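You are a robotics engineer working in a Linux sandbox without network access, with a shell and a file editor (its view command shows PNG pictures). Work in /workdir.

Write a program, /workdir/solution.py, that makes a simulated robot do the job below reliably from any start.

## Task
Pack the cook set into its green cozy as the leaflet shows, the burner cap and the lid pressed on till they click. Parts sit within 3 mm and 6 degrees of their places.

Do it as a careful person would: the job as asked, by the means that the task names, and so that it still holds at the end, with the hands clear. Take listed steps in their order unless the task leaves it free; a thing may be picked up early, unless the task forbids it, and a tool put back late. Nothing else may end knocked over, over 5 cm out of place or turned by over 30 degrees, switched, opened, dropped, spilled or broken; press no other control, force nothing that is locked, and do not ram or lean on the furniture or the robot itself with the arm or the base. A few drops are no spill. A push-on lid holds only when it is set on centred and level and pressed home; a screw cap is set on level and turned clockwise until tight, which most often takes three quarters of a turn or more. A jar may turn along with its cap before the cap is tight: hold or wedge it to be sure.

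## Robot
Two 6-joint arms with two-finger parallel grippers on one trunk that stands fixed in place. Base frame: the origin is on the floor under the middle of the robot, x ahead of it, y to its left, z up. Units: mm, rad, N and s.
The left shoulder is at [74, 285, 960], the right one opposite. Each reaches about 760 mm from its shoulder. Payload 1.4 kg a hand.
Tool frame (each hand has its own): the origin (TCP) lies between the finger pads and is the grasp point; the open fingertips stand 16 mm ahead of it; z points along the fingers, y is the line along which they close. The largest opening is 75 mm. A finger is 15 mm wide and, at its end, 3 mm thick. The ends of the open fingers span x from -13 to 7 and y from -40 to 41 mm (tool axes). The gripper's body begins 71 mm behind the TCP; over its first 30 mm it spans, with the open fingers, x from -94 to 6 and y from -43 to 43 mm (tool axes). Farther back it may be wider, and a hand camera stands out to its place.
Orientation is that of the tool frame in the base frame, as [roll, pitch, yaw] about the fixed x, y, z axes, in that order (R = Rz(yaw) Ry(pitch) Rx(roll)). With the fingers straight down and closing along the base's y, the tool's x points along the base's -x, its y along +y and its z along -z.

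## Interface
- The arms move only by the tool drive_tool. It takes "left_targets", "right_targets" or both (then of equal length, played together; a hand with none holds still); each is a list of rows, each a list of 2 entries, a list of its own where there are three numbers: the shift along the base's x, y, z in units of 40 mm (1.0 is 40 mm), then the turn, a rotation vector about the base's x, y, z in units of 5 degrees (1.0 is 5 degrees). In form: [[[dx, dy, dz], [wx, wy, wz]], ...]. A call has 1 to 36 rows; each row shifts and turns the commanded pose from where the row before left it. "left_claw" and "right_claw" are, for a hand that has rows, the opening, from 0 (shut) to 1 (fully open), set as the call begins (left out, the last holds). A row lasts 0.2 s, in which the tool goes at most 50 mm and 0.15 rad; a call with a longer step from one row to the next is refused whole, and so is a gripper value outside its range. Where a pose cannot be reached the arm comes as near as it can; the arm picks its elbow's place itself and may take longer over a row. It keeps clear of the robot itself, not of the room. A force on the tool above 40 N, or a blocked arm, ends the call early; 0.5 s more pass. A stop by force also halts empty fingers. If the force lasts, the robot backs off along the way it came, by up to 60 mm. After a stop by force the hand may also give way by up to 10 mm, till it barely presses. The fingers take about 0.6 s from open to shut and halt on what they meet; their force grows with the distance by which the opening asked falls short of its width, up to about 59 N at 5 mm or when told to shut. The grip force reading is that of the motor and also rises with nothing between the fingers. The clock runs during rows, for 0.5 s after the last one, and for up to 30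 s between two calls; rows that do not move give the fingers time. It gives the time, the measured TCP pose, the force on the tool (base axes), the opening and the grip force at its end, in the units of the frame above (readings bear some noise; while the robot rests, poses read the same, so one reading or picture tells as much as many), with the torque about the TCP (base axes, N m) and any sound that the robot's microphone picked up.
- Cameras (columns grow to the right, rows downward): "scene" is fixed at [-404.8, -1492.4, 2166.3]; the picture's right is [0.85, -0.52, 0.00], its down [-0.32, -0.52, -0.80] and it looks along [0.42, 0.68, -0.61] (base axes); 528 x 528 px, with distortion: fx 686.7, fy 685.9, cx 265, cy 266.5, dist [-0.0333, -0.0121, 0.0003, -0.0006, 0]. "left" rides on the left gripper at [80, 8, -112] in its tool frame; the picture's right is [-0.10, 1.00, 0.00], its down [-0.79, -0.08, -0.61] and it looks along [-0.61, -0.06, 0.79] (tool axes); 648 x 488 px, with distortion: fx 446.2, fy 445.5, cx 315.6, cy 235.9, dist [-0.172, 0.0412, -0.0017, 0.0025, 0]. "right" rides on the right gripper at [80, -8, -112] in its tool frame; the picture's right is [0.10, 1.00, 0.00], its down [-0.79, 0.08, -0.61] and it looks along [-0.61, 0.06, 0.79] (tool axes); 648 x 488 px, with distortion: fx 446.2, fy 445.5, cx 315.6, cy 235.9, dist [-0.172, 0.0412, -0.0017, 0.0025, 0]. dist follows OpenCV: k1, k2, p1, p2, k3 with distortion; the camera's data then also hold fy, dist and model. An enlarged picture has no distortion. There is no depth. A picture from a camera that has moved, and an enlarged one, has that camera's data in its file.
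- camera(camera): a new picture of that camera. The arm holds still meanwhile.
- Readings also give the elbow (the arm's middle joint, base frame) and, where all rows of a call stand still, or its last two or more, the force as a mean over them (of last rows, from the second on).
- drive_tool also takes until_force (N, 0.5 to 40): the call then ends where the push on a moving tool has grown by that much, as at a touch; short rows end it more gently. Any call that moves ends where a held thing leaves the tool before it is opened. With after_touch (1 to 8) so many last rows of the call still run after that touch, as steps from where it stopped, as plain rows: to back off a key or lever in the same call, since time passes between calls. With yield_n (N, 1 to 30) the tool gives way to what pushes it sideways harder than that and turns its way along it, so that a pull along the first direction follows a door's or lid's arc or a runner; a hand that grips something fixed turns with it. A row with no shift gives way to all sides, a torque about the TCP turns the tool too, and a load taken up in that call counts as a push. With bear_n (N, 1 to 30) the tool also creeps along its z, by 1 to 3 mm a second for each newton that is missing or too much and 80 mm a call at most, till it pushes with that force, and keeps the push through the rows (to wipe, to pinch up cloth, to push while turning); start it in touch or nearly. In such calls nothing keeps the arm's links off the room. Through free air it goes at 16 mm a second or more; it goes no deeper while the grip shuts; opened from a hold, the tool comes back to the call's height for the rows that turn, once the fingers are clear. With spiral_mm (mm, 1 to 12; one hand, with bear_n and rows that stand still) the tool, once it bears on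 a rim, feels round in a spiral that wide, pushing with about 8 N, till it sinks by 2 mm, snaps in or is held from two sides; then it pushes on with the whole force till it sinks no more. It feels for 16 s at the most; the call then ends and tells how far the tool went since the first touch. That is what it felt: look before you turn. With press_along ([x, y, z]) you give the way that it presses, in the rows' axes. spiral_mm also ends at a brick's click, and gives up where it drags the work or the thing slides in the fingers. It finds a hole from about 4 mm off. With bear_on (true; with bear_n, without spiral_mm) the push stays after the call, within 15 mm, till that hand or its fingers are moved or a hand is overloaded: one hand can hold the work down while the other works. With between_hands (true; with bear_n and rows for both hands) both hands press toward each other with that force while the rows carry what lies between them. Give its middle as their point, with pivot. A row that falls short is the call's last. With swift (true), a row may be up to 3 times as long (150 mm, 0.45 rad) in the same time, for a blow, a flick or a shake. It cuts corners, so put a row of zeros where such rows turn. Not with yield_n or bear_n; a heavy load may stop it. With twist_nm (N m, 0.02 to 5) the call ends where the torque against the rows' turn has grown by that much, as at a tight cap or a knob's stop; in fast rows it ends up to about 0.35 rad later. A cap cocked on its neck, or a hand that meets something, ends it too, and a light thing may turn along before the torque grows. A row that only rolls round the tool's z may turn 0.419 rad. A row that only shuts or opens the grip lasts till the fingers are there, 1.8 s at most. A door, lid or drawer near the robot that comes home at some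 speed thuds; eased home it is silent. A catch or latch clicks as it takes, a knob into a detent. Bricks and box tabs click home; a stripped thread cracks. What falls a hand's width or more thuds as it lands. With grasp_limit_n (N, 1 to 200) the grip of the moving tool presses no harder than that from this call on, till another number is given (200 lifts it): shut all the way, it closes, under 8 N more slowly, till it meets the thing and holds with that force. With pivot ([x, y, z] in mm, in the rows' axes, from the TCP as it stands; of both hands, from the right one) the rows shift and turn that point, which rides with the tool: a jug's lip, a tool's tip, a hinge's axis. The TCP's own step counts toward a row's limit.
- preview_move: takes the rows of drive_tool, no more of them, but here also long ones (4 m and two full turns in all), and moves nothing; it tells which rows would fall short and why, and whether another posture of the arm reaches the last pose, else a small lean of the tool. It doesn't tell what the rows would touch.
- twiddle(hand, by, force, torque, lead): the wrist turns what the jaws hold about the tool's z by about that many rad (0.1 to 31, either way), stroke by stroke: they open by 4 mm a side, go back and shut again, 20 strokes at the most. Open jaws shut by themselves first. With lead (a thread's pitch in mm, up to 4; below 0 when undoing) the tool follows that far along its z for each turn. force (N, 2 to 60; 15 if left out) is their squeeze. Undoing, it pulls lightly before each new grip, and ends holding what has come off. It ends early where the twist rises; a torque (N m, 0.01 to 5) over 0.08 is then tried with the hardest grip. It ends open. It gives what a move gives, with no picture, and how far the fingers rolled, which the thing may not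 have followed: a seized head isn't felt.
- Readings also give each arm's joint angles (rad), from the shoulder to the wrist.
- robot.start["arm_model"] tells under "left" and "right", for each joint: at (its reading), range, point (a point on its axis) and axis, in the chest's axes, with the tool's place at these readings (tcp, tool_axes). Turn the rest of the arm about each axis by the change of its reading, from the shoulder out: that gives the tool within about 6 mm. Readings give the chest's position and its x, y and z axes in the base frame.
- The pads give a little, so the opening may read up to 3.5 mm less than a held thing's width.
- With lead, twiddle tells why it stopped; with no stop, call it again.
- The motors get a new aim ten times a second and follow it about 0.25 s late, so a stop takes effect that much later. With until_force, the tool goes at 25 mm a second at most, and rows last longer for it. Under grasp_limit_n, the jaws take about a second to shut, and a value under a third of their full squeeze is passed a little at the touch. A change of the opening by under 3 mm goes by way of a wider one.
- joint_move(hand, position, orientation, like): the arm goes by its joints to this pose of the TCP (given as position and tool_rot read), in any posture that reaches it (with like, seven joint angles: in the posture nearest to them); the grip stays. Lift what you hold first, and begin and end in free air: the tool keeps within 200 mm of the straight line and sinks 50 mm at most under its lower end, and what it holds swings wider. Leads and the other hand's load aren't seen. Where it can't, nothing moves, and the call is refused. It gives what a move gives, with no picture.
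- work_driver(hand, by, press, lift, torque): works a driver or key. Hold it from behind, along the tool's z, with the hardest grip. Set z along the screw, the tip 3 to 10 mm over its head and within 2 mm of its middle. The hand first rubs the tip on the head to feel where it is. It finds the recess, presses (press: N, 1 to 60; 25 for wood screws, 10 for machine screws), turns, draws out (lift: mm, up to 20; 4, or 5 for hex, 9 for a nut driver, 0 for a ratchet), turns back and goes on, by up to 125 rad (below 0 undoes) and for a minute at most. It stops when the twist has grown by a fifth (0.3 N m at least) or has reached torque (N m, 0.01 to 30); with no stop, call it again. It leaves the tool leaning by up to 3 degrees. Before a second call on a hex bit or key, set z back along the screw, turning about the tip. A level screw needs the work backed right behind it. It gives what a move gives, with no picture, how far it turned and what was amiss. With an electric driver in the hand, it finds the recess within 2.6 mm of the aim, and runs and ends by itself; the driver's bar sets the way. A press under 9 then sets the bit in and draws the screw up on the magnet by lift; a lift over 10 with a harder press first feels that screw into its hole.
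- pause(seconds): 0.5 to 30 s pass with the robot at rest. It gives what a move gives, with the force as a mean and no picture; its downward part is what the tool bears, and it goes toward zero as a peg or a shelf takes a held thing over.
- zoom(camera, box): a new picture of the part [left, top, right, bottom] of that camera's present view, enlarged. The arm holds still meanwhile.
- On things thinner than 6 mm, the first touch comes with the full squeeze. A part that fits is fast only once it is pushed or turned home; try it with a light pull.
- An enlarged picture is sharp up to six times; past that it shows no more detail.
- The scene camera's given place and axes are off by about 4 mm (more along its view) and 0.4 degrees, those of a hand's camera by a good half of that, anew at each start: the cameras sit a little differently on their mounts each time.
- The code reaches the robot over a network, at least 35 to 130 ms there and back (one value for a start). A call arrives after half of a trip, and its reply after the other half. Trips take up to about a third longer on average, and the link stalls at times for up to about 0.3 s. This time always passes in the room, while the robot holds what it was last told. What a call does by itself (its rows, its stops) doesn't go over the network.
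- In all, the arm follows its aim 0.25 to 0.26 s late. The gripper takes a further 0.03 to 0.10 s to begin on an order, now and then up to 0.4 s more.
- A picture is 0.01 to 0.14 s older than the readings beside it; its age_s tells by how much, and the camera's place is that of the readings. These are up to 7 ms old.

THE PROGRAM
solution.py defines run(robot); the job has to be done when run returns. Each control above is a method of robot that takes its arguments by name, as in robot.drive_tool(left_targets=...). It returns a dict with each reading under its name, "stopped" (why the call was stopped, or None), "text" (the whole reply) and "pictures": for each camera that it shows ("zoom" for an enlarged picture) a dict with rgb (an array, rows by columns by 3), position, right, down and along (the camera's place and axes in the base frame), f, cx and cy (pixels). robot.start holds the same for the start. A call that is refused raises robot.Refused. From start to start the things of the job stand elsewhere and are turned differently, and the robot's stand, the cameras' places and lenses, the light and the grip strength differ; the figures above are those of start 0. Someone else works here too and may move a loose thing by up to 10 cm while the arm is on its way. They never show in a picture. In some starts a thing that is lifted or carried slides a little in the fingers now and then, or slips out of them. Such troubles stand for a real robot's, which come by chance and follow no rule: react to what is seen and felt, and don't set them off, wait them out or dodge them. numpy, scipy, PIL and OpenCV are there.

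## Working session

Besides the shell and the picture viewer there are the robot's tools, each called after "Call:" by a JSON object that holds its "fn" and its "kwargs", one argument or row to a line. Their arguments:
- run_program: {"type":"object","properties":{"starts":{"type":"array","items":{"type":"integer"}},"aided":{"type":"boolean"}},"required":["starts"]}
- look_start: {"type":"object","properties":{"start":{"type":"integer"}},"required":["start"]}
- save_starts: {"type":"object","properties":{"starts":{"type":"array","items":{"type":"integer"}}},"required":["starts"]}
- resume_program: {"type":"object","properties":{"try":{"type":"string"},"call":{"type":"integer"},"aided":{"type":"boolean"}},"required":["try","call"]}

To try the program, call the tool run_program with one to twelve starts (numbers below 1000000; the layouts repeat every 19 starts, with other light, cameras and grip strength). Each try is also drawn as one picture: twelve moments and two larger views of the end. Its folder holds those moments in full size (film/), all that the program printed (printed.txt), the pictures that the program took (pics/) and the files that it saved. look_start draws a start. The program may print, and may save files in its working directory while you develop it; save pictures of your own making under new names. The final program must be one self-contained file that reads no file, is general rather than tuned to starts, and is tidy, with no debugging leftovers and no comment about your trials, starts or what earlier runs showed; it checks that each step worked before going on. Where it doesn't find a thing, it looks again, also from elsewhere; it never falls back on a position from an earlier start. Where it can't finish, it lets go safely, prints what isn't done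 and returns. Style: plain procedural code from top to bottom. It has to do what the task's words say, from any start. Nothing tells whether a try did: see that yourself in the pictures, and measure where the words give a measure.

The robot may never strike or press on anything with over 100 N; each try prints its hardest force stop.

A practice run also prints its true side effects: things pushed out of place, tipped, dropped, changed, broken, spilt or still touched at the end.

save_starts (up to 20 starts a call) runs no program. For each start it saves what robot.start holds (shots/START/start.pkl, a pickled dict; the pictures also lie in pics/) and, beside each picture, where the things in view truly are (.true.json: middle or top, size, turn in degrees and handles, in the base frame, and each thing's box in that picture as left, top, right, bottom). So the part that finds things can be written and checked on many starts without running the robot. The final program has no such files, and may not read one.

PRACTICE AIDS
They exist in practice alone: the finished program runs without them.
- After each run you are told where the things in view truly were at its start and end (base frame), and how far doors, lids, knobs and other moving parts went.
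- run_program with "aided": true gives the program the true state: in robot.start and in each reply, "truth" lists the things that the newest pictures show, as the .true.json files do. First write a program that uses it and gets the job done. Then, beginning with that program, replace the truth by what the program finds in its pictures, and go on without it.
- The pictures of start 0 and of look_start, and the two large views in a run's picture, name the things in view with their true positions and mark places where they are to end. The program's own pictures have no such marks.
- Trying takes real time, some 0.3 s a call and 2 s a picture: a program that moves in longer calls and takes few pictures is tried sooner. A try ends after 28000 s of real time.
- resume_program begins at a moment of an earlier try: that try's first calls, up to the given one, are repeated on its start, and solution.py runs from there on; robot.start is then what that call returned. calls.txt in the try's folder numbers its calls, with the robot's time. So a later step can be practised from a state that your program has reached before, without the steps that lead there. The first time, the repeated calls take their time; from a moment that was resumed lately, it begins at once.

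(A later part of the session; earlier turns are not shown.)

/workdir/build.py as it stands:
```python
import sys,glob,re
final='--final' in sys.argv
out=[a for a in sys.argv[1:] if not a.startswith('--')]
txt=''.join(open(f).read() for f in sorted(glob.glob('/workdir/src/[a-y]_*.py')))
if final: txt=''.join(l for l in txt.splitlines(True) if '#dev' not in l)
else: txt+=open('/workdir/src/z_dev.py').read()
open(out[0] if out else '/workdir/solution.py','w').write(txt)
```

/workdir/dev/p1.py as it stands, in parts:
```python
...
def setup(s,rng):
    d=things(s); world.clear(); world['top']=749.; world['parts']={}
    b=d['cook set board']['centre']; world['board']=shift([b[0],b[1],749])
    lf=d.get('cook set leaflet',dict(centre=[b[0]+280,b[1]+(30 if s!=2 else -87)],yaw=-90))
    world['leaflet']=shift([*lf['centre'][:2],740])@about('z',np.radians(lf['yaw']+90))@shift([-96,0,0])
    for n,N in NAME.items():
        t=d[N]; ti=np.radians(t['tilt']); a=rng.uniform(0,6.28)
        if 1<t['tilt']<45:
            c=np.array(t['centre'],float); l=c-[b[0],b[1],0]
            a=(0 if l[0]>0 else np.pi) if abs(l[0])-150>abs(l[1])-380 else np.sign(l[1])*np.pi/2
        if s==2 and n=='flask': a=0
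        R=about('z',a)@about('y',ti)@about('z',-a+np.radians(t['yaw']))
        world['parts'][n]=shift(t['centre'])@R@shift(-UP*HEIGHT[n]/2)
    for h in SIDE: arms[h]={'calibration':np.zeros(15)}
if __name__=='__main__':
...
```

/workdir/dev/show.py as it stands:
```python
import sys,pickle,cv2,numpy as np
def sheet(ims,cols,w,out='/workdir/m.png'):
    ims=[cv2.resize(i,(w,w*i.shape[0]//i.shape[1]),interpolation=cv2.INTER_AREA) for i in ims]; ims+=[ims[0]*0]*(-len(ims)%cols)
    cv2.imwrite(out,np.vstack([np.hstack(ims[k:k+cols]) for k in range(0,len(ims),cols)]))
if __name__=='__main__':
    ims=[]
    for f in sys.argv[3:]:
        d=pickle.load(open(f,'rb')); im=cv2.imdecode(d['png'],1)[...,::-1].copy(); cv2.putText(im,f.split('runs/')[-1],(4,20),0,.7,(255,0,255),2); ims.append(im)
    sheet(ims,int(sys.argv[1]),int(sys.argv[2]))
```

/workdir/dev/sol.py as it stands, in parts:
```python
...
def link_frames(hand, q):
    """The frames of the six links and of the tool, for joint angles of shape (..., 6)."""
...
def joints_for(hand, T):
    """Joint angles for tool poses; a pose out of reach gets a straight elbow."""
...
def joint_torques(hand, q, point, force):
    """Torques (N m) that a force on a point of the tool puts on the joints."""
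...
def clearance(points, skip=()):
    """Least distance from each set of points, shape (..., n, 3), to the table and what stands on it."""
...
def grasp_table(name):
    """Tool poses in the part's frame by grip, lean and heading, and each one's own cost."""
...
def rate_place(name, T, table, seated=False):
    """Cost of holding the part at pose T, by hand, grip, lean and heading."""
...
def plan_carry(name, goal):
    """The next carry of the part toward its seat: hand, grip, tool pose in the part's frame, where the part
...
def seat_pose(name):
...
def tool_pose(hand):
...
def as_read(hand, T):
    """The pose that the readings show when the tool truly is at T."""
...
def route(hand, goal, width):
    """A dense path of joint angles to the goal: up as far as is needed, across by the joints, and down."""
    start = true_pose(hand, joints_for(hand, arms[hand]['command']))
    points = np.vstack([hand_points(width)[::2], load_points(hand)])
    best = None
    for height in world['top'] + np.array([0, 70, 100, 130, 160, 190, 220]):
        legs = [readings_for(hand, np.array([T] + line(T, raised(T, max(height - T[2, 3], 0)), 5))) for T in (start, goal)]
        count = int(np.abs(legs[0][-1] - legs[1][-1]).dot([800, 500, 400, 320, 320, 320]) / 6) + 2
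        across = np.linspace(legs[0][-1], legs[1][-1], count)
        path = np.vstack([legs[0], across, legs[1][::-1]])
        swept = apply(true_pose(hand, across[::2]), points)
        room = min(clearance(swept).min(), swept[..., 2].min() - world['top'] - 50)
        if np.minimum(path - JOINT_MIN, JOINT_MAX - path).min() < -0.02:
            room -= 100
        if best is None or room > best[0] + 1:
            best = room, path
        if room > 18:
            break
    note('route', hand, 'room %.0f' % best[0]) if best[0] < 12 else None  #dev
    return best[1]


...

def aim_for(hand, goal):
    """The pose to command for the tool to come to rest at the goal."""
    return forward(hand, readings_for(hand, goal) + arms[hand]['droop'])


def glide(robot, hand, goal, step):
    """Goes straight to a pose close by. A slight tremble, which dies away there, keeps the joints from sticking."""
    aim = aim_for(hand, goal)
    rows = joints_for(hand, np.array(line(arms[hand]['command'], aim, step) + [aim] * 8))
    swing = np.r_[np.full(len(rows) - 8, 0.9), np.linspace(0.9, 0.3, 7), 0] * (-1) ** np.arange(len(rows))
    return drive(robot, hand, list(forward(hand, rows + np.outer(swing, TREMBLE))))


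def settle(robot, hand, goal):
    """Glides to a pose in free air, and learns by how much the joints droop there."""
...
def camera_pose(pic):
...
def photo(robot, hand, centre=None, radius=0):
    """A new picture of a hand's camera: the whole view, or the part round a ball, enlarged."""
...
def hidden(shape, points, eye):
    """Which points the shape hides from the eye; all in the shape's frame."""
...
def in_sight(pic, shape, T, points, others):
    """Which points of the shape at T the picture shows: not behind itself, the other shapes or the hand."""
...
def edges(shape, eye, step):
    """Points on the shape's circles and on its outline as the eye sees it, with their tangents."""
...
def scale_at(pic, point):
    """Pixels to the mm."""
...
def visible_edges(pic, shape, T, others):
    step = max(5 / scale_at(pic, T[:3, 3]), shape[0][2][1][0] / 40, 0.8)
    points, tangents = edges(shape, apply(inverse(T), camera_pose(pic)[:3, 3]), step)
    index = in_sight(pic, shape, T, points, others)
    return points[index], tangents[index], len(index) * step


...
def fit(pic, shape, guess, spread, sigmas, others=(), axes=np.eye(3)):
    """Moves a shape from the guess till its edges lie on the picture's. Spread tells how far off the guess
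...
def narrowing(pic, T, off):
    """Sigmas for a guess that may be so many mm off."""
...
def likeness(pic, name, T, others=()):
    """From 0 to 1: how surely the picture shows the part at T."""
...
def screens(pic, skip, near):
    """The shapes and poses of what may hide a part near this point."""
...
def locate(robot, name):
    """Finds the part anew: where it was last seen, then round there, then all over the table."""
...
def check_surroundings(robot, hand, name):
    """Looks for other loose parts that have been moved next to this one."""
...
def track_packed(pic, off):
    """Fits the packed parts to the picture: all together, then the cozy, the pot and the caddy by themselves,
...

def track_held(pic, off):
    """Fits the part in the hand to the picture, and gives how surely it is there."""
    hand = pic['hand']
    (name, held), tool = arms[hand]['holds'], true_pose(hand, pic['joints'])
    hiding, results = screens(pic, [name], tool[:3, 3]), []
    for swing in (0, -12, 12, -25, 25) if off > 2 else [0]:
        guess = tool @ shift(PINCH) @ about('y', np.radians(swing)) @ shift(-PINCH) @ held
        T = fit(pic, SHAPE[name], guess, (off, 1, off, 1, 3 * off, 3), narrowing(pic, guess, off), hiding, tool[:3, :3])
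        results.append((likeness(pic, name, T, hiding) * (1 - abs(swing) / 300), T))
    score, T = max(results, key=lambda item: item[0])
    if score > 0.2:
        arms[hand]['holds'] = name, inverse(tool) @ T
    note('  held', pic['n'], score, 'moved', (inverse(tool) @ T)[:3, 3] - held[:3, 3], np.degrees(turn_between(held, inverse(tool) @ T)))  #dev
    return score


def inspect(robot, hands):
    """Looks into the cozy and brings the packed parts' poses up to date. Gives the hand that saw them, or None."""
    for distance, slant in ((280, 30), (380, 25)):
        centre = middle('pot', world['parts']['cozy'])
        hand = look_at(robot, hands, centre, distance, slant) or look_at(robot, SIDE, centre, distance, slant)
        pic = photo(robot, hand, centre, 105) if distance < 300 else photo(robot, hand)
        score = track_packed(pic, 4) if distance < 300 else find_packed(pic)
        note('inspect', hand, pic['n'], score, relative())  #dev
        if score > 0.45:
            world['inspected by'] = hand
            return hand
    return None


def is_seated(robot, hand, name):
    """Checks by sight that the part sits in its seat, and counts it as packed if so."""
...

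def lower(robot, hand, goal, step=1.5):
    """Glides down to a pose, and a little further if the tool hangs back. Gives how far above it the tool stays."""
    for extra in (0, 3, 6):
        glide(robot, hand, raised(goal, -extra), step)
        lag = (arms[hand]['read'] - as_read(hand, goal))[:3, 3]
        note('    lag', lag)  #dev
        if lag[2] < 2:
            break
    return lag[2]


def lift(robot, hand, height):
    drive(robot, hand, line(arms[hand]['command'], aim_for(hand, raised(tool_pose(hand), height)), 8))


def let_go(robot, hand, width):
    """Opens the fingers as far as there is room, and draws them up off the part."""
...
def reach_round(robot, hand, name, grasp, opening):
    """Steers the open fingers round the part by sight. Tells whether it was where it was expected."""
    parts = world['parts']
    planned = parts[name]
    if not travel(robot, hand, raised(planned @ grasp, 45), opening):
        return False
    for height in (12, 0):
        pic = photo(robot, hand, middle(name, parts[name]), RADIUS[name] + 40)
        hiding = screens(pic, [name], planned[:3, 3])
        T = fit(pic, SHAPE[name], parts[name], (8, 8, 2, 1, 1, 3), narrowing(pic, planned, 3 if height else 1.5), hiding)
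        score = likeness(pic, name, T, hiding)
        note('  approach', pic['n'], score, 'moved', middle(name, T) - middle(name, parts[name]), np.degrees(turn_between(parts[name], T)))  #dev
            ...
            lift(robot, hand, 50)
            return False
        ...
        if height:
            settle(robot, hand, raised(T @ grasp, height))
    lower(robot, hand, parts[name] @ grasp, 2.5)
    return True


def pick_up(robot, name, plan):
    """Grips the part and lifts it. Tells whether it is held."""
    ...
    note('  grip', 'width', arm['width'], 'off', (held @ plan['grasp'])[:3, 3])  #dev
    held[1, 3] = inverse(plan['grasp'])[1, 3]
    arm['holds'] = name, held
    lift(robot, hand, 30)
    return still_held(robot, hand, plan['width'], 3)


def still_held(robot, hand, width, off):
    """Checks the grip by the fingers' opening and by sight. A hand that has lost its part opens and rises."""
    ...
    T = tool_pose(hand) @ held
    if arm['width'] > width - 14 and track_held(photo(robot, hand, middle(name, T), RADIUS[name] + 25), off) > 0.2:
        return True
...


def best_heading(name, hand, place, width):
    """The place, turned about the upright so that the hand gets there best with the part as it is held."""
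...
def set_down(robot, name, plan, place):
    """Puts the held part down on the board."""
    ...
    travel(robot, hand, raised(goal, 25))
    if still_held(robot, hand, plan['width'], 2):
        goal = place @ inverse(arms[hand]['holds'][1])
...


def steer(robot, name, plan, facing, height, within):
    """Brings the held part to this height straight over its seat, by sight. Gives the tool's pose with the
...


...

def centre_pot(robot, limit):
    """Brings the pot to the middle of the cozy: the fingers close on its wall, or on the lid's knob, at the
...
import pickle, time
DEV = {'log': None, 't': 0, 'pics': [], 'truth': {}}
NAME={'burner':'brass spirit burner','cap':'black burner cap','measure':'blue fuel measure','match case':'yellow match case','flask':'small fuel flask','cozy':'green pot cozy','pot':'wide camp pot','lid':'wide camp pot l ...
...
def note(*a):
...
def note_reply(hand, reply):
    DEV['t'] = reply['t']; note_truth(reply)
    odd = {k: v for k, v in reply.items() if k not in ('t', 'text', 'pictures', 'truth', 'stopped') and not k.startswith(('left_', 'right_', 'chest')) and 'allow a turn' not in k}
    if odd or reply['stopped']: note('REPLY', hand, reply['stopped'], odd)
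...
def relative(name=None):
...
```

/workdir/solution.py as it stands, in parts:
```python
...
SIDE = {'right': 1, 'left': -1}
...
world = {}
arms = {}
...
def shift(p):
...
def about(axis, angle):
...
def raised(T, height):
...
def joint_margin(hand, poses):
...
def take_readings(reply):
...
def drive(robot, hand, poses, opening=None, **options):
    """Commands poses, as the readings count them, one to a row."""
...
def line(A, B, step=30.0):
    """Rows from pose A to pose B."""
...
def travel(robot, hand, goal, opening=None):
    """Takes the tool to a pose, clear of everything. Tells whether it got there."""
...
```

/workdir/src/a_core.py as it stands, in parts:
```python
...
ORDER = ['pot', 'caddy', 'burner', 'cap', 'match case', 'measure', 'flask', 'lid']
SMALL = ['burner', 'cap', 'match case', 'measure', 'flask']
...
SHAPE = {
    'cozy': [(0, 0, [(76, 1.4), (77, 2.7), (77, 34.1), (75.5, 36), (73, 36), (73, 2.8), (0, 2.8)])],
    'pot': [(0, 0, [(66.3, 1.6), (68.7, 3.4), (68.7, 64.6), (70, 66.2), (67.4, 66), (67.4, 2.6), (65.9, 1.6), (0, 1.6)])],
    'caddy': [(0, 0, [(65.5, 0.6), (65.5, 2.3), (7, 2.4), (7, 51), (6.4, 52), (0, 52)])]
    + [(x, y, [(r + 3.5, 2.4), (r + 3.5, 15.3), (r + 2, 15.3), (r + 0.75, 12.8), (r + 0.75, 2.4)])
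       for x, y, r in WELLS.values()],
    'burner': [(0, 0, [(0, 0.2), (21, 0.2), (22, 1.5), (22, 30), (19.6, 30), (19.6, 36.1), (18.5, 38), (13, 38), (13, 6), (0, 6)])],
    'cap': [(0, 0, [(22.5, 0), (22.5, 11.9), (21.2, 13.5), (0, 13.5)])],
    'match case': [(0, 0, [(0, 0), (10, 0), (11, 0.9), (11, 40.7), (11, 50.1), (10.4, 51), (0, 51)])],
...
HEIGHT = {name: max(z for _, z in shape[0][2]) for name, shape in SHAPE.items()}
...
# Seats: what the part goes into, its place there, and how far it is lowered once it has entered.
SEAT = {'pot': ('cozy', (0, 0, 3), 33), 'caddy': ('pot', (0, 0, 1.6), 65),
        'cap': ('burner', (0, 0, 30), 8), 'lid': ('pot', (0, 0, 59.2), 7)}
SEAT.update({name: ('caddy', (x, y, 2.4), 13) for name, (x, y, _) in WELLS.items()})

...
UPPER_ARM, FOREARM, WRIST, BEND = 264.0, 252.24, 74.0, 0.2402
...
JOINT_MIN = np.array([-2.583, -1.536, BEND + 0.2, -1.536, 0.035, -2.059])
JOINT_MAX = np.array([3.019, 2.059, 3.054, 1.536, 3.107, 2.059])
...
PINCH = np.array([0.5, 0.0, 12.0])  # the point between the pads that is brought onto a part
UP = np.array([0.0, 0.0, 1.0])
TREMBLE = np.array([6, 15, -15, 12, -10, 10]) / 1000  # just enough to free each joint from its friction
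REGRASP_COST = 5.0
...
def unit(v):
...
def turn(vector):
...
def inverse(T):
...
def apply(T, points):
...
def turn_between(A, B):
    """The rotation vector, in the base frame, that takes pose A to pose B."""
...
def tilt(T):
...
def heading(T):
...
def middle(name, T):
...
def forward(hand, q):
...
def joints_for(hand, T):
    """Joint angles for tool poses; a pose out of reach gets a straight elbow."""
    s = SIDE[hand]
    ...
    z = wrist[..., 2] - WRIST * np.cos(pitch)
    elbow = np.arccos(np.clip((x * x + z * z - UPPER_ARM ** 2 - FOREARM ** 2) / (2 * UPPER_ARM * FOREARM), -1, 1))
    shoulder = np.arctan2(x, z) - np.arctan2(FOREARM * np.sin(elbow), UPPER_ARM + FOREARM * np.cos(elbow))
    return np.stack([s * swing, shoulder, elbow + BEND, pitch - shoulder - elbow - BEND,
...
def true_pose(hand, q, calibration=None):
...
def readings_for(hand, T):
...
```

```bash
cd /workdir && awk '$1>=460' runs/015_start15/log.txt | grep -v "settle\|approach" | cut -c1-420 | head -48
```

```text
  460   held 73 0.69 moved [1.3 -0.1 -0.3] [-0.1 0.2 0.2]
  460   heading 0.00 2.78
  469   held 74 0.58 moved [0.7 -0.3 -1.5] [-1.5 -5.7 -2.2]
  469   steer 74 0.79 h 42.40 miss [0.7 -0.1 10.1] 6.16 TRUE [3.0 1.0 48.2] t1
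  473   held 75 0.65 moved [0.2 0.2 -0.5] [-0.4 -0.2 -2.0]
  473   steer 75 0.83 h 42.40 miss [1.9 -0.8 0.0] 0.89 TRUE [3.0 0.0 37.2] t5
  473   held 76 0.68 moved [-0.0 0.1 -0.0] [-0.2 -0.2 -1.1]
  473   steer 76 0.85 h 14 miss [1.8 -1.5 27.1] 1.53 TRUE [3.0 0.0 37.2] t5
  477   held 77 0.64 moved [-0.0 -0.1 0.1] [0.7 0.1 -1.9]
  477   steer 77 0.86 h 14 miss [1.9 -0.9 -0.3] 0.55 TRUE [4.0 0.0 10.2] t6
  482   held 78 0.64 moved [0.1 -0.0 -0.1] [0.7 0.1 -1.0]
  482   steer 78 0.87 h 14 miss [0.8 -1.8 -0.4] 0.33 TRUE [3.0 0.0 10.2] t6
  485   held 79 0.59 moved [0.0 -0.0 0.0] [0.6 -0.1 -2.2]
  485   steer 79 0.85 h 14 miss [1.5 -1.2 -1.4] 0.33 TRUE [4.0 0.0 9.2] t6
  488   held 80 0.59 moved [0.0 0.0 0.0] [0.5 0.3 -1.0]
  488   steer 80 0.86 h 14 miss [0.4 -1.1 -0.6] 0.41 TRUE [3.0 0.0 10.2] t6
  495     lag [3.4 2.8 13.5]
  497     lag [4.5 3.0 13.7]
  500     lag [5.8 3.5 13.5]
  500   lowered 12.54 TRUE [10.0 1.0 10.2] t7
  504   press t: 503.5
left_position: [296.8, 352.8, 999.2]
left_tool_rot: [3.131, 0.161, -3.126]
left_ft_force: [0.1, 0.1, 0.3]
left_mean force: [0.1, -0.01, 0.23]
left_moment: [0.06, 0.01, 0.03]
left_width: 75.0
left_gripper_force: 0.1
left_joint angles: [-0.199, -0.093, 0.0, 1.822, 1.253, 1.552, -0.182]
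left_elbow: [56.1, 299.9, 1222.8]
right_position: [509.8, 25.0, 814.3]
right_tool_rot: [-3.134, -0.469, 1.578]
right_ft_force: [-3.8, -5.8, 16.8]
right_mean force: [-4.04, -5.02, 14.16]
right_moment: [-0.36, 0.41, -0.01]
right_width: 44.1
right_gripper_force: 52.8
right_joint angles: [0.436, 1.021, 0.0, 1.122, 0.796, 1.143, 2.042]
right_elbow: [281.3, -196.7, 1098.6]
right joints allow a turn about the tool's z of: [0.0, -1.396]
chest position: [-0.5, -0.2, 960.1]
chest axes: [[1.0, 0.0, 0.0003], [0.0, 1.0, 0.0001], [-0.0003, -0.0001, 1.0]]
  509   held 81 0.26 moved [-2.2 0.1 1.0] [1.1 -6.3 5.2]
  515 REPLY right stopped in row 7 (right hand): the force on the tool passed its limit at 40 N (the readings are from after the stop); the commanded pose is now the measured one {'stops so far': '1, the hardest at 40 N', 'stopped in row 7 (right hand)': 'the force on the tool passed its limit at 40 N (the readings are from after the stop); the commanded pose is now the measured one'}
  520 REPLY right None {'stops so far': '1, the hardest at 40 N'}
  525 REPLY right None {'stops so far': '1, the hardest at 40 N'}
  526 REPLY right None {'stops so far': '1, the hardest at 40 N'}
  534 REPLY right None {'stops so far': '1, the hardest at 40 N'}
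```

```bash
cd /workdir && python3 dev/v.py 015_start15 3 530 67 73 74 80 80r 81r
```

```text
(no output)
```

View /workdir/m.png

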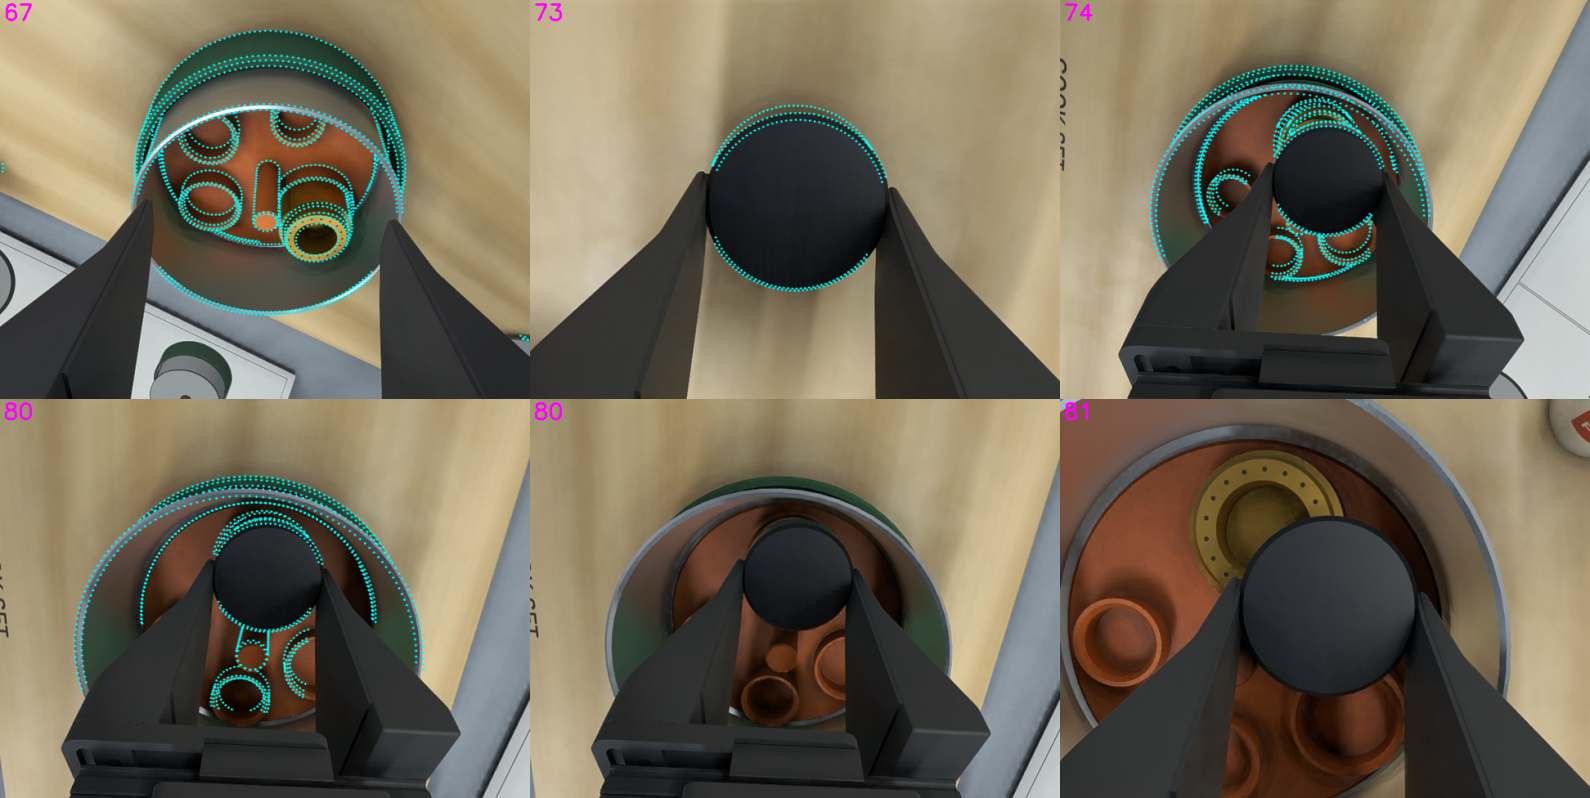

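```bash
cd /workdir && cat > exp.py <<'EOF'
def run(robot):
    for h in SIDE: arms[h]={'calibration':np.zeros(12),'holds':None,'parked':False,'droop':np.zeros(6)}
    take_readings(robot.start)
    for h,a in arms.items(): a['command']=a['read']
    world.update(top=749.,parts={},board=shift([450,0,749])); L=[]
    for h,P in(('right',[390,-30]),('left',[450,120])):
        s=SIDE[h]
        for hd,ln in((40,25),(90,25),(0,30),(60,0)):
            T=shift([*P,790])@about('z',np.radians(hd*s))@about('y',np.pi-np.radians(ln))
            if joint_margin(h,T)<0.1: continue
            travel(robot,h,raised(T,40),0)
            for z in(0,-15,-30,-45,-60):
                r=drive(robot,h,line(arms[h]['command'],raised(T,z),3)+[raised(T,z)]*4)
                L.append((h,hd,ln,z,arms[h]['command'],arms[h]['read'],np.array(r[h+'_mean force']),np.array(r[h+'_moment']),r['stopped']))
            drive(robot,h,line(arms[h]['command'],raised(T,60),8))
    pickle.dump(L,open('d.pkl','wb'))
EOF
python3 build.py && cat exp.py >> solution.py
```

```text
(no output)
```

Call:
{"fn": "run_program", "kwargs": {
  "starts": [15],
  "aided": true
}}

```text
start 15: the program ran to its end; ended at 176 s after 58 calls; force stops 0; side effects: none; picture: runs/016_start15/film.png
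truly, at the start (base frame, mm): wide camp pot middle [374.0, 228.0, 782.0], turned -159.0 degrees; orange caddy middle [370.0, -188.0, 775.0], turned -98.0 degrees; brass spirit burner middle [593.0, -347.0, 768.0], turned -6.0 degrees; small fuel flask middle [612.0, -176.0, 774.0], turned 4.0 degrees; blue fuel measure middle [425.0, -337.0, 770.0], turned -149.0 degrees; yellow match case middle [444.0, -383.0, 774.0], turned -173.0 degrees; black burner cap middle [514.0, -242.0, 756.0], turned 180.0 degrees; wide camp pot lid middle [574.0, 300.0, 761.0], turned -73.0 degrees; cook set board middle [479.0, -20.0, 744.0], turned -90.0 degrees; green pot cozy middle [504.0, -20.0, 767.0], turned -90.0 degrees
truly, at the end (base frame, mm): wide camp pot middle [374.0, 228.0, 782.0], turned -159.0 degrees; orange caddy middle [370.0, -188.0, 775.0], turned -98.0 degrees; brass spirit burner middle [594.0, -347.0, 768.0], turned -6.0 degrees; small fuel flask middle [612.0, -176.0, 774.0], turned 4.0 degrees; blue fuel measure middle [426.0, -337.0, 770.0], turned -149.0 degrees; yellow match case middle [445.0, -383.0, 774.0], turned -173.0 degrees; black burner cap middle [515.0, -242.0, 756.0], turned 180.0 degrees; wide camp pot lid middle [574.0, 300.0, 761.0], turned -73.0 degrees; green pot cozy middle [504.0, -20.0, 767.0], turned -90.0 degrees; cook set board middle [479.0, -20.0, 744.0], turned -90.0 degrees; cook set leaflet middle [775.0, -59.0, 873.0], turned -95.0 degrees
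```

```bash
cd /workdir/dev && cat > f5.py <<'EOF'
from sol import *
np.set_printoptions(precision=2,suppress=True,linewidth=200)
L=pickle.load(open('../runs/016_start15/d.pkl','rb')); D=[];Tq=[]
for h,hd,ln,z,C,R,F,M,st in L:
    q=joints_for(h,R); dq=joints_for(h,C)-q; fr=link_frames(h,q); s=SIDE[h]
    tau=joint_torques(h,q,np.zeros(3),F)+np.array([sg*fr[i][:3,k]@M for i,(k,sg) in enumerate([(2,s),(1,1),(1,1),(1,1),(0,s),(2,s)])])
    D.append(dq);Tq.append(-tau)
    if z==-60: print(h,hd,ln,(R-C)[:3,3],F,dq*1e3,-tau)
D=np.array(D);Tq=np.array(Tq)
for j in range(6):
    k=np.polyfit(D[:,j],Tq[:,j],1); print(j+1,k,np.std(Tq[:,j]-np.polyval(k,D[:,j])),Tq[:,j].std())
EOF
python3 f5.py
```

```text
right 40 25 [ 1.9  1.8 38.4] [-9.02 -6.39 24.67] [  -2.09   98.11   23.76 -118.15   -5.09   -3.3 ] [-0.3   7.69  1.47 -1.35  0.09 -0.05]
right 90 25 [ 1.   2.3 37.1] [-5.76 -5.83 21.06] [   2.39   88.63   20.03 -100.71   11.6   -13.39] [ 0.33  6.8   1.59 -1.36  0.31 -0.29]
right 0 30 [ 1.6  1.9 38.8] [-10.42  -5.99  25.11] [ -11.91   99.56   17.88 -109.2   -26.31   14.46] [-0.82  7.77  1.33 -1.38 -0.38  0.29]
right 60 0 [ 0.1  1.1 34.9] [-3.77 -2.42 14.41] [ -3.93  62.71  28.97 -94.65  -6.89  -5.53] [-0.25  5.    1.19 -1.67 -0.03 -0.06]
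left 40 25 [ 1.4  0.1 35.3] [-9.64  4.74 22.07] [   3.32   92.92   13.48 -101.56    4.01   -2.58] [ 0.07  6.82  1.01 -1.36  0.04 -0.03]
left 90 25 [ 1.8 -2.1 34.5] [-8.03  4.46 18.22] [  1.38  76.28  23.03 -92.37   9.98 -14.34] [ 0.23  5.75  0.7  -1.72  0.28 -0.27]
left 0 30 [11.5 -5.1 35.8] [-10.12   3.87  21.09] [ -4.25  85.98  16.   -52.71 -14.05   8.83] [-0.32  6.57  0.96 -0.9  -0.26  0.18]
left 60 0 [ 0.4  0.  33.7] [-2.7   1.55 14.23] [ -1.24  73.73   4.5  -70.3   -5.18  -3.84] [ 0.11  5.28  1.73 -1.19 -0.18 -0.05]
1 [46.3   0.05] 0.14287576176802494 0.19516529711394492
2 [74.6   0.16] 0.2698085962529341 2.445574487494223
3 [49.63  0.08] 0.46878354935168215 0.644676638443886
4 [11.   -0.25] 0.30140670546323495 0.5207778354037589
5 [13.84  0.03] 0.09549062342932073 0.13056157157532136
6 [16.5   0.02] 0.04812995459303918 0.10303271045325477
```

```bash
cd /workdir
python3 - <<'EOF'
a=open('src/a_core.py').read()
a=a.replace("""SEAT = {'pot': ('cozy', (0, 0, 3), 33), 'caddy': ('pot', (0, 0, 1.6), 65),""","""SEAT = {'pot': ('cozy', (0, 0, 5), 31), 'caddy': ('pot', (0, 0, 3), 63),""")
a=a.replace("(x, y, 2.4), 13) for","(x, y, 4), 11.3) for")
a=a.replace("'cap': [(0, 0, [(22.5, 0),","'cap': [(0, 0, [(0, 0), (22.5, 0),")
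a=a.replace("""    elbow = np.arccos(np.clip((x * x + z * z - UPPER_ARM ** 2 - FOREARM ** 2) / (2 * UPPER_ARM * FOREARM), -1, 1))
""","""    elbow = np.arccos(np.clip((x * x + z * z - UPPER_ARM ** 2 - FOREARM ** 2) / (2 * UPPER_ARM * FOREARM), -1, 0.978))
""").replace("a pose out of reach gets a straight elbow.","for a pose out of reach the elbow is as straight as it goes.")
a=a.replace("TREMBLE =","STIFFNESS = np.array([75, 78, 75, 11.5, 12, 12])  # N m per rad\nTREMBLE =")
open('src/a_core.py','w').write(a)

c=open('src/c_move.py').read()
old=c[c.index("    for height in world['top']"):c.index("        if best is None")]
new='''    for height in world['top'] + np.array([0, 70, 100, 130, 160, 190, 220]):
        upright = [readings_for(hand, np.array([T] + line(T, raised(T, max(height - T[2, 3], 0)), 5))) for T in (start, goal)]
        legs = [leg.clip(JOINT_MIN + 0.01, JOINT_MAX - 0.01) for leg in upright]
        count = int(np.abs(legs[0][-1] - legs[1][-1]).dot([800, 500, 400, 320, 320, 320]) / 6) + 2
        across = np.linspace(legs[0][-1], legs[1][-1], count)
        path = np.vstack([legs[0], across, legs[1][::-1]])
        swept = apply(true_pose(hand, across[::2]), points)
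        room = min(clearance(swept).min(), swept[..., 2].min() - world['top'] - 50)
'''
c=c.replace(old,new)
old=c[c.index("def aim_for"):c.index("    rows = joints_for(hand, np.array(line(")]
new='''def aim_for(hand, goal, push=0.0):
    """The pose to command for the tool to come to rest at the goal, or to push straight down there (N)."""
    q = readings_for(hand, goal)
    return forward(hand, q + arms[hand]['droop'] + joint_torques(hand, q, PINCH, -push * UP) / STIFFNESS)


def glide(robot, hand, goal, step, push=0.0):
    """Goes straight to a pose close by. A slight tremble, which dies away there, keeps the joints from sticking."""
    aim = aim_for(hand, goal, push)
'''
c=c.replace(old,new)
open('src/c_move.py','w').write(c)

e=open('src/e_fit.py').read()
e=e.replace('''    step = max(5 / scale_at(pic, T[:3, 3]), shape[0][2][1][0] / 40, 0.8)
    points, tangents = edges(shape, apply(inverse(T), camera_pose(pic)[:3, 3]), step)
    index = in_sight(pic, shape, T, points, others)
''','''    """The edge points in sight, their tangents, and their length in mm. Of the black cap only the outline shows."""
    step = max(5 / scale_at(pic, T[:3, 3]), shape[0][2][1][0] / 40, 0.8)
    eye = apply(inverse(T), camera_pose(pic)[:3, 3])
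    points, tangents = edges(shape, eye, step)
    index = in_sight(pic, shape, T, points, others)
    if shape is SHAPE['cap']:
        index = index[~hidden(shape, points[index], 2 * points[index] - eye)]
''')
open('src/e_fit.py','w').write(e)

g=open('src/g_track.py').read()
g=g[:g.index('def track_held')]+'''def track_held(pic):
    """Fits the part in the hand to the picture, and gives how surely it is there. It is taken to have turned
    between the fingers only if that fits clearly better."""
    hand = pic['hand']
    (name, held), tool = arms[hand]['holds'], true_pose(hand, pic['joints'])
    hiding, axes = screens(pic, [name], tool[:3, 3]), tool[:3, :3]
    firm = (2, 2, 2, 1.5, 1.5, 1.5) if name in ('pot', 'caddy', 'lid') else (2, 1, 2, 0.2, 0.3, 0.2)
    T = fit(pic, SHAPE[name], tool @ held, firm, narrowing(pic, tool, 1.5), hiding, axes)
    best = (likeness(pic, name, T, hiding), T)
    firm_score = best[0]  #dev
    for swing in np.radians([0, -12, 12, -25, 25]):
        guess = tool @ shift(PINCH) @ about('y', swing) @ shift(-PINCH) @ held
        T = fit(pic, SHAPE[name], guess, (5, 1, 5, 2, 9, 3), narrowing(pic, guess, 3), hiding, axes)
        best = max(best, (0.9 * likeness(pic, name, T, hiding), T), key=lambda item: item[0])
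    score, T = best
    if score > 0.2:
        arms[hand]['holds'] = name, inverse(tool) @ T
    note('  held', pic['n'], firm_score, score, 'moved', (inverse(tool) @ T)[:3, 3] - held[:3, 3], np.degrees(turn_between(held, inverse(tool) @ T)))  #dev
    return score


'''+g[g.index('def inspect'):]
open('src/g_track.py','w').write(g)

h=open('src/h_act.py').read()
h=h[:h.index('def lower')]+'''def lower(robot, hand, goal):
    """Glides down to a pose, with a light push if the tool hangs back. Gives how far above it the tool stays."""
    for push in (0, 2, 4):
        glide(robot, hand, goal, 2.5, push)
        lag = (arms[hand]['read'] - as_read(hand, goal))[:3, 3]
        note('    lag', lag)  #dev
        if lag[2] < 2.5:
            break
    if push:
        glide(robot, hand, goal, 4)
    return lag[2]


'''+h[h.index('def lift'):]
h=h.replace("lower(robot, hand, parts[name] @ grasp, 2.5)","lower(robot, hand, parts[name] @ grasp)")
h=h.replace("""    held[1, 3] = inverse(plan['grasp'])[1, 3]
    arm['holds'] = name, held
""","""    arm['holds'] = name, gripped(name, held, plan['grasp'])
""")
h=h.replace("def pick_up(",'''def gripped(name, held, grasp):
    """The part's pose in the tool's frame once the pads have squared it up and pushed it to their middle."""
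    if name != 'pot':
        spin = np.cross(held[:3, 2], unit(held[:3, 2] * [1, 0, 1]))
        held = shift(PINCH) @ turn(spin) @ shift(-PINCH) @ held
    return shift([0, -apply(held @ grasp, PINCH)[1], 0]) @ held


def pick_up(''')
h=h.replace("still_held(robot, hand, plan['width'], 3)","still_held(robot, hand, plan['width'])").replace("still_held(robot, hand, plan['width'], 2)","still_held(robot, hand, plan['width'])")
h=h.replace("def still_held(robot, hand, width, off):","def still_held(robot, hand, width):").replace("RADIUS[name] + 25), off) > 0.2","RADIUS[name] + 25)) > 0.2")
h=h[:h.index('def steer')]+'''def steer(robot, name, plan, place):
    """Brings the held part straight over its seat by sight, first above the rim and then just above the
    seat's mouth. Gives the tool's pose with the part seated, or None."""
    hand, arm = plan['hand'], arms[plan['hand']]
    goal, off = place @ inverse(arm['holds'][1]), 3
    for height, within in ((rim_height() - place[2, 3] + 14, 3), (SEAT[name][2] + 6, 1)):
        for attempt in range(6):
            settle(robot, hand, raised(goal, height))
            part = tool_pose(hand) @ arm['holds'][1]
            pic = photo(robot, hand, part[:3, 3], 75) if name in SMALL else photo(robot, hand)
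            if track_held(pic) < 0.2 and not still_held(robot, hand, plan['width']):
                return None
            seen = track_packed(pic, off)
            if not seen:
                return None
            seat = seat_pose(name)
            seat = seat @ about('z', heading(place) - heading(seat))
            miss = inverse(raised(seat, height)) @ tool_pose(hand) @ arm['holds'][1]
            goal, off = seat @ inverse(arm['holds'][1]), 1.5
            note('  steer', pic['n'], seen, 'h', height, 'miss', seat[:3, :3] @ miss[:3, 3], tilt(miss), relative(name))  #dev
            if np.linalg.norm(miss[:2, 3]) < within + attempt / 4 and abs(miss[2, 3]) < 3 + within and tilt(miss) < 1 + within:
                break
        else:
            return None
    return goal


def rim_height():
    return max(world['parts'][name][2, 3] + HEIGHT[name] for name in world['packed'][:2])


def press_home(robot, hand, goal):
    """Presses the held cap or lid straight down, harder and harder. Tells whether it clicked."""
    for push in (5, 10, 16, 23, 30):
        reply = glide(robot, hand, goal, 5, push)
        note('  press', push, (arms[hand]['read'] - as_read(hand, goal))[:3, 3], np.degrees(turn_between(as_read(hand, goal), arms[hand]['read'])), np.array(reply[hand + '_ft_force']))  #dev
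        if 'click' in reply['text'] or reply['stopped']:
            break
    drive(robot, hand, line(arms[hand]['command'], aim_for(hand, goal), 12))
    return 'click' in reply['text']


def put_in(robot, name, plan, place):
    """Steers the held part over its seat, lowers it in and lets go. Tells whether it went home."""
    hand = plan['hand']
    goal = steer(robot, name, plan, place)
    if goal is None:
        return False
    glide(robot, hand, raised(goal, SEAT[name][2] - 4), 1)
    left = lower(robot, hand, raised(goal, -1))
    note('  lowered', left, relative(name))  #dev
    home = left < 6 and press_home(robot, hand, goal) if name in ('cap', 'lid') else left < 5
    if home:
        let_go(robot, hand, plan['width'])
    return home


def carry(robot, name, plan):
    """Takes the part where the plan says. If it won't go into its seat, it is put back. Tells whether it went in."""
    hand, arm, origin = plan['hand'], arms[plan['hand']], world['parts'][name]
    if not pick_up(robot, name, plan):
        return False
    for _ in range(3 * plan['seat']):
        place = best_heading(name, hand, seat_pose(name) @ about('z', heading(plan['place']) - heading(seat_pose(name))), plan['width'])
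        if place is None:
            break
        over = raised(place @ inverse(arm['holds'][1]), rim_height() - place[2, 3] + 22)
        if travel(robot, hand, over) and put_in(robot, name, plan, place):
            return True
        if not arm['holds'] or not still_held(robot, hand, plan['width']):
            return False
        glide(robot, hand, raised(tool_pose(hand), max(over[2, 3] - tool_pose(hand)[2, 3], 0)), 3)
    place = None if plan['seat'] else best_heading(name, hand, plan['place'], plan['width'])
    set_down(robot, name, plan, origin if place is None else place)
    return False


def pack(robot, name):
    """Takes a part to its seat, by as many carries as that needs. Tells whether it sits there."""
    for _ in range(DEV.get('tries', 7)):
        if not locate(robot, name):
            return False
        check_surroundings(robot, next(hand for hand in SIDE if not arms[hand]['parked']), name)
        plan = plan_carry(name, seat_pose(name))
        if plan is None:
            return False
        note('PLAN', name, plan['hand'], plan['seat'], plan['info'])  #dev
        if plan['seat'] and world['inspected by'] != plan['hand']:
            inspect(robot, [plan['hand']])
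        if carry(robot, name, plan) and is_seated(robot, plan['hand'], name):
            return True
    return False


'''+h[h.index('def centre_pot'):]
open('src/h_act.py','w').write(h)
z=open('src/z_dev.py').read().replace("'truth': {}}","'truth': {}, 'tries': 3}").replace("and 'allow a turn' not in k}","and 'allow a turn' not in k and k != 'stops so far'}")
open('src/z_dev.py','w').write(z)
p=open('dev/p1.py').read().replace("np.zeros(15)","np.zeros(12)"); open('dev/p1.py','w').write(p)
EOF
python3 build.py dev/sol.py; cd dev; export OMP_NUM_THREADS=1 OPENBLAS_NUM_THREADS=1; cat > p2.py <<'EOF'
from p1 import *
np.set_printoptions(precision=1,suppress=True,linewidth=220)
for s in (15,1,18,9):
    setup(s,np.random.default_rng(0))
    for n in ORDER[:3]: world['parts'][n]=seat_pose(n)
    table,own=grasp_table('cap'); c=rate_place('cap',seat_pose('cap'),table,True)
    print(s,'lean',np.arange(-180,180,5)[31:47])
    for h in range(2):
        for g in range(2): print(list(SIDE)[h][0],g,c[h,g].min(-1)[31:47])
EOF
python3 p2.py
```

```text
15 lean [-25 -20 -15 -10  -5   0   5  10  15  20  25  30  35  40  45  50]
r 0 [inf inf 4.6 inf inf inf inf inf inf inf 3.  2.  1.9 1.8 1.8 1.9]
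r 1 [inf inf 5.  inf inf inf inf inf inf inf 3.3 2.  1.9 1.8 1.8 1.9]
l 0 [inf inf inf inf inf inf inf inf inf 3.3 2.1 3.6 inf inf inf inf]
l 1 [inf inf inf inf inf inf inf inf inf 3.3 2.2 2.8 inf inf inf inf]
1 lean [-25 -20 -15 -10  -5   0   5  10  15  20  25  30  35  40  45  50]
r 0 [inf inf 2.8 3.1 3.1 4.  inf inf 2.6 1.9 1.8 1.8 1.8 1.8 1.8 1.9]
r 1 [inf 4.9 2.8 3.1 3.  4.  inf inf 2.1 1.9 1.8 1.8 1.8 1.8 1.8 1.9]
l 0 [inf inf 2.2 1.9 1.8 1.7 1.7 1.7 1.8 1.8 1.8 3.4 3.4 3.5 3.8 inf]
l 1 [inf 5.3 2.3 1.9 1.7 1.7 1.7 1.7 1.8 1.8 1.8 2.6 3.1 3.5 2.4 inf]
18 lean [-25 -20 -15 -10  -5   0   5  10  15  20  25  30  35  40  45  50]
r 0 [inf inf inf inf inf inf inf inf inf inf inf inf inf inf inf inf]
r 1 [inf inf inf inf inf inf inf inf inf inf inf inf inf inf inf inf]
l 0 [inf inf inf 5.8 5.  7.  inf inf 5.2 2.7 3.6 4.4 3.3 2.3 2.3 2.2]
l 1 [inf inf inf 4.4 inf inf inf inf 4.7 2.6 2.9 3.7 2.9 2.4 2.3 2.3]
9 lean [-25 -20 -15 -10  -5   0   5  10  15  20  25  30  35  40  45  50]
r 0 [inf inf 1.9 1.8 1.8 2.  2.5 3.4 2.5 1.9 1.8 1.8 1.8 1.8 1.8 1.9]
r 1 [inf 4.3 1.9 1.8 1.9 2.  2.6 3.6 2.  1.9 1.9 1.8 1.8 1.8 1.8 1.9]
l 0 [inf inf inf inf inf inf inf inf 4.1 2.  1.9 3.5 inf inf inf inf]
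l 1 [inf inf inf inf inf inf inf inf 3.7 1.9 1.9 2.7 inf inf inf inf]
```

```bash
cd /workdir && ls && wc -l src/*.py
```

```text
__pycache__
build.py
dev
exp.py
lib0.py
m.png
m2.png
m_scene0.png
m_scene1.png
mont.py
pics
runs
shots
solution.py
src
start0
tab.py
tab2.py
  243 src/a_core.py
  170 src/b_plan.py
  141 src/c_move.py
  105 src/d_see.py
  213 src/e_fit.py
  231 src/f_find.py
  219 src/g_track.py
  258 src/h_act.py
   51 src/z_dev.py
 1631 total
```

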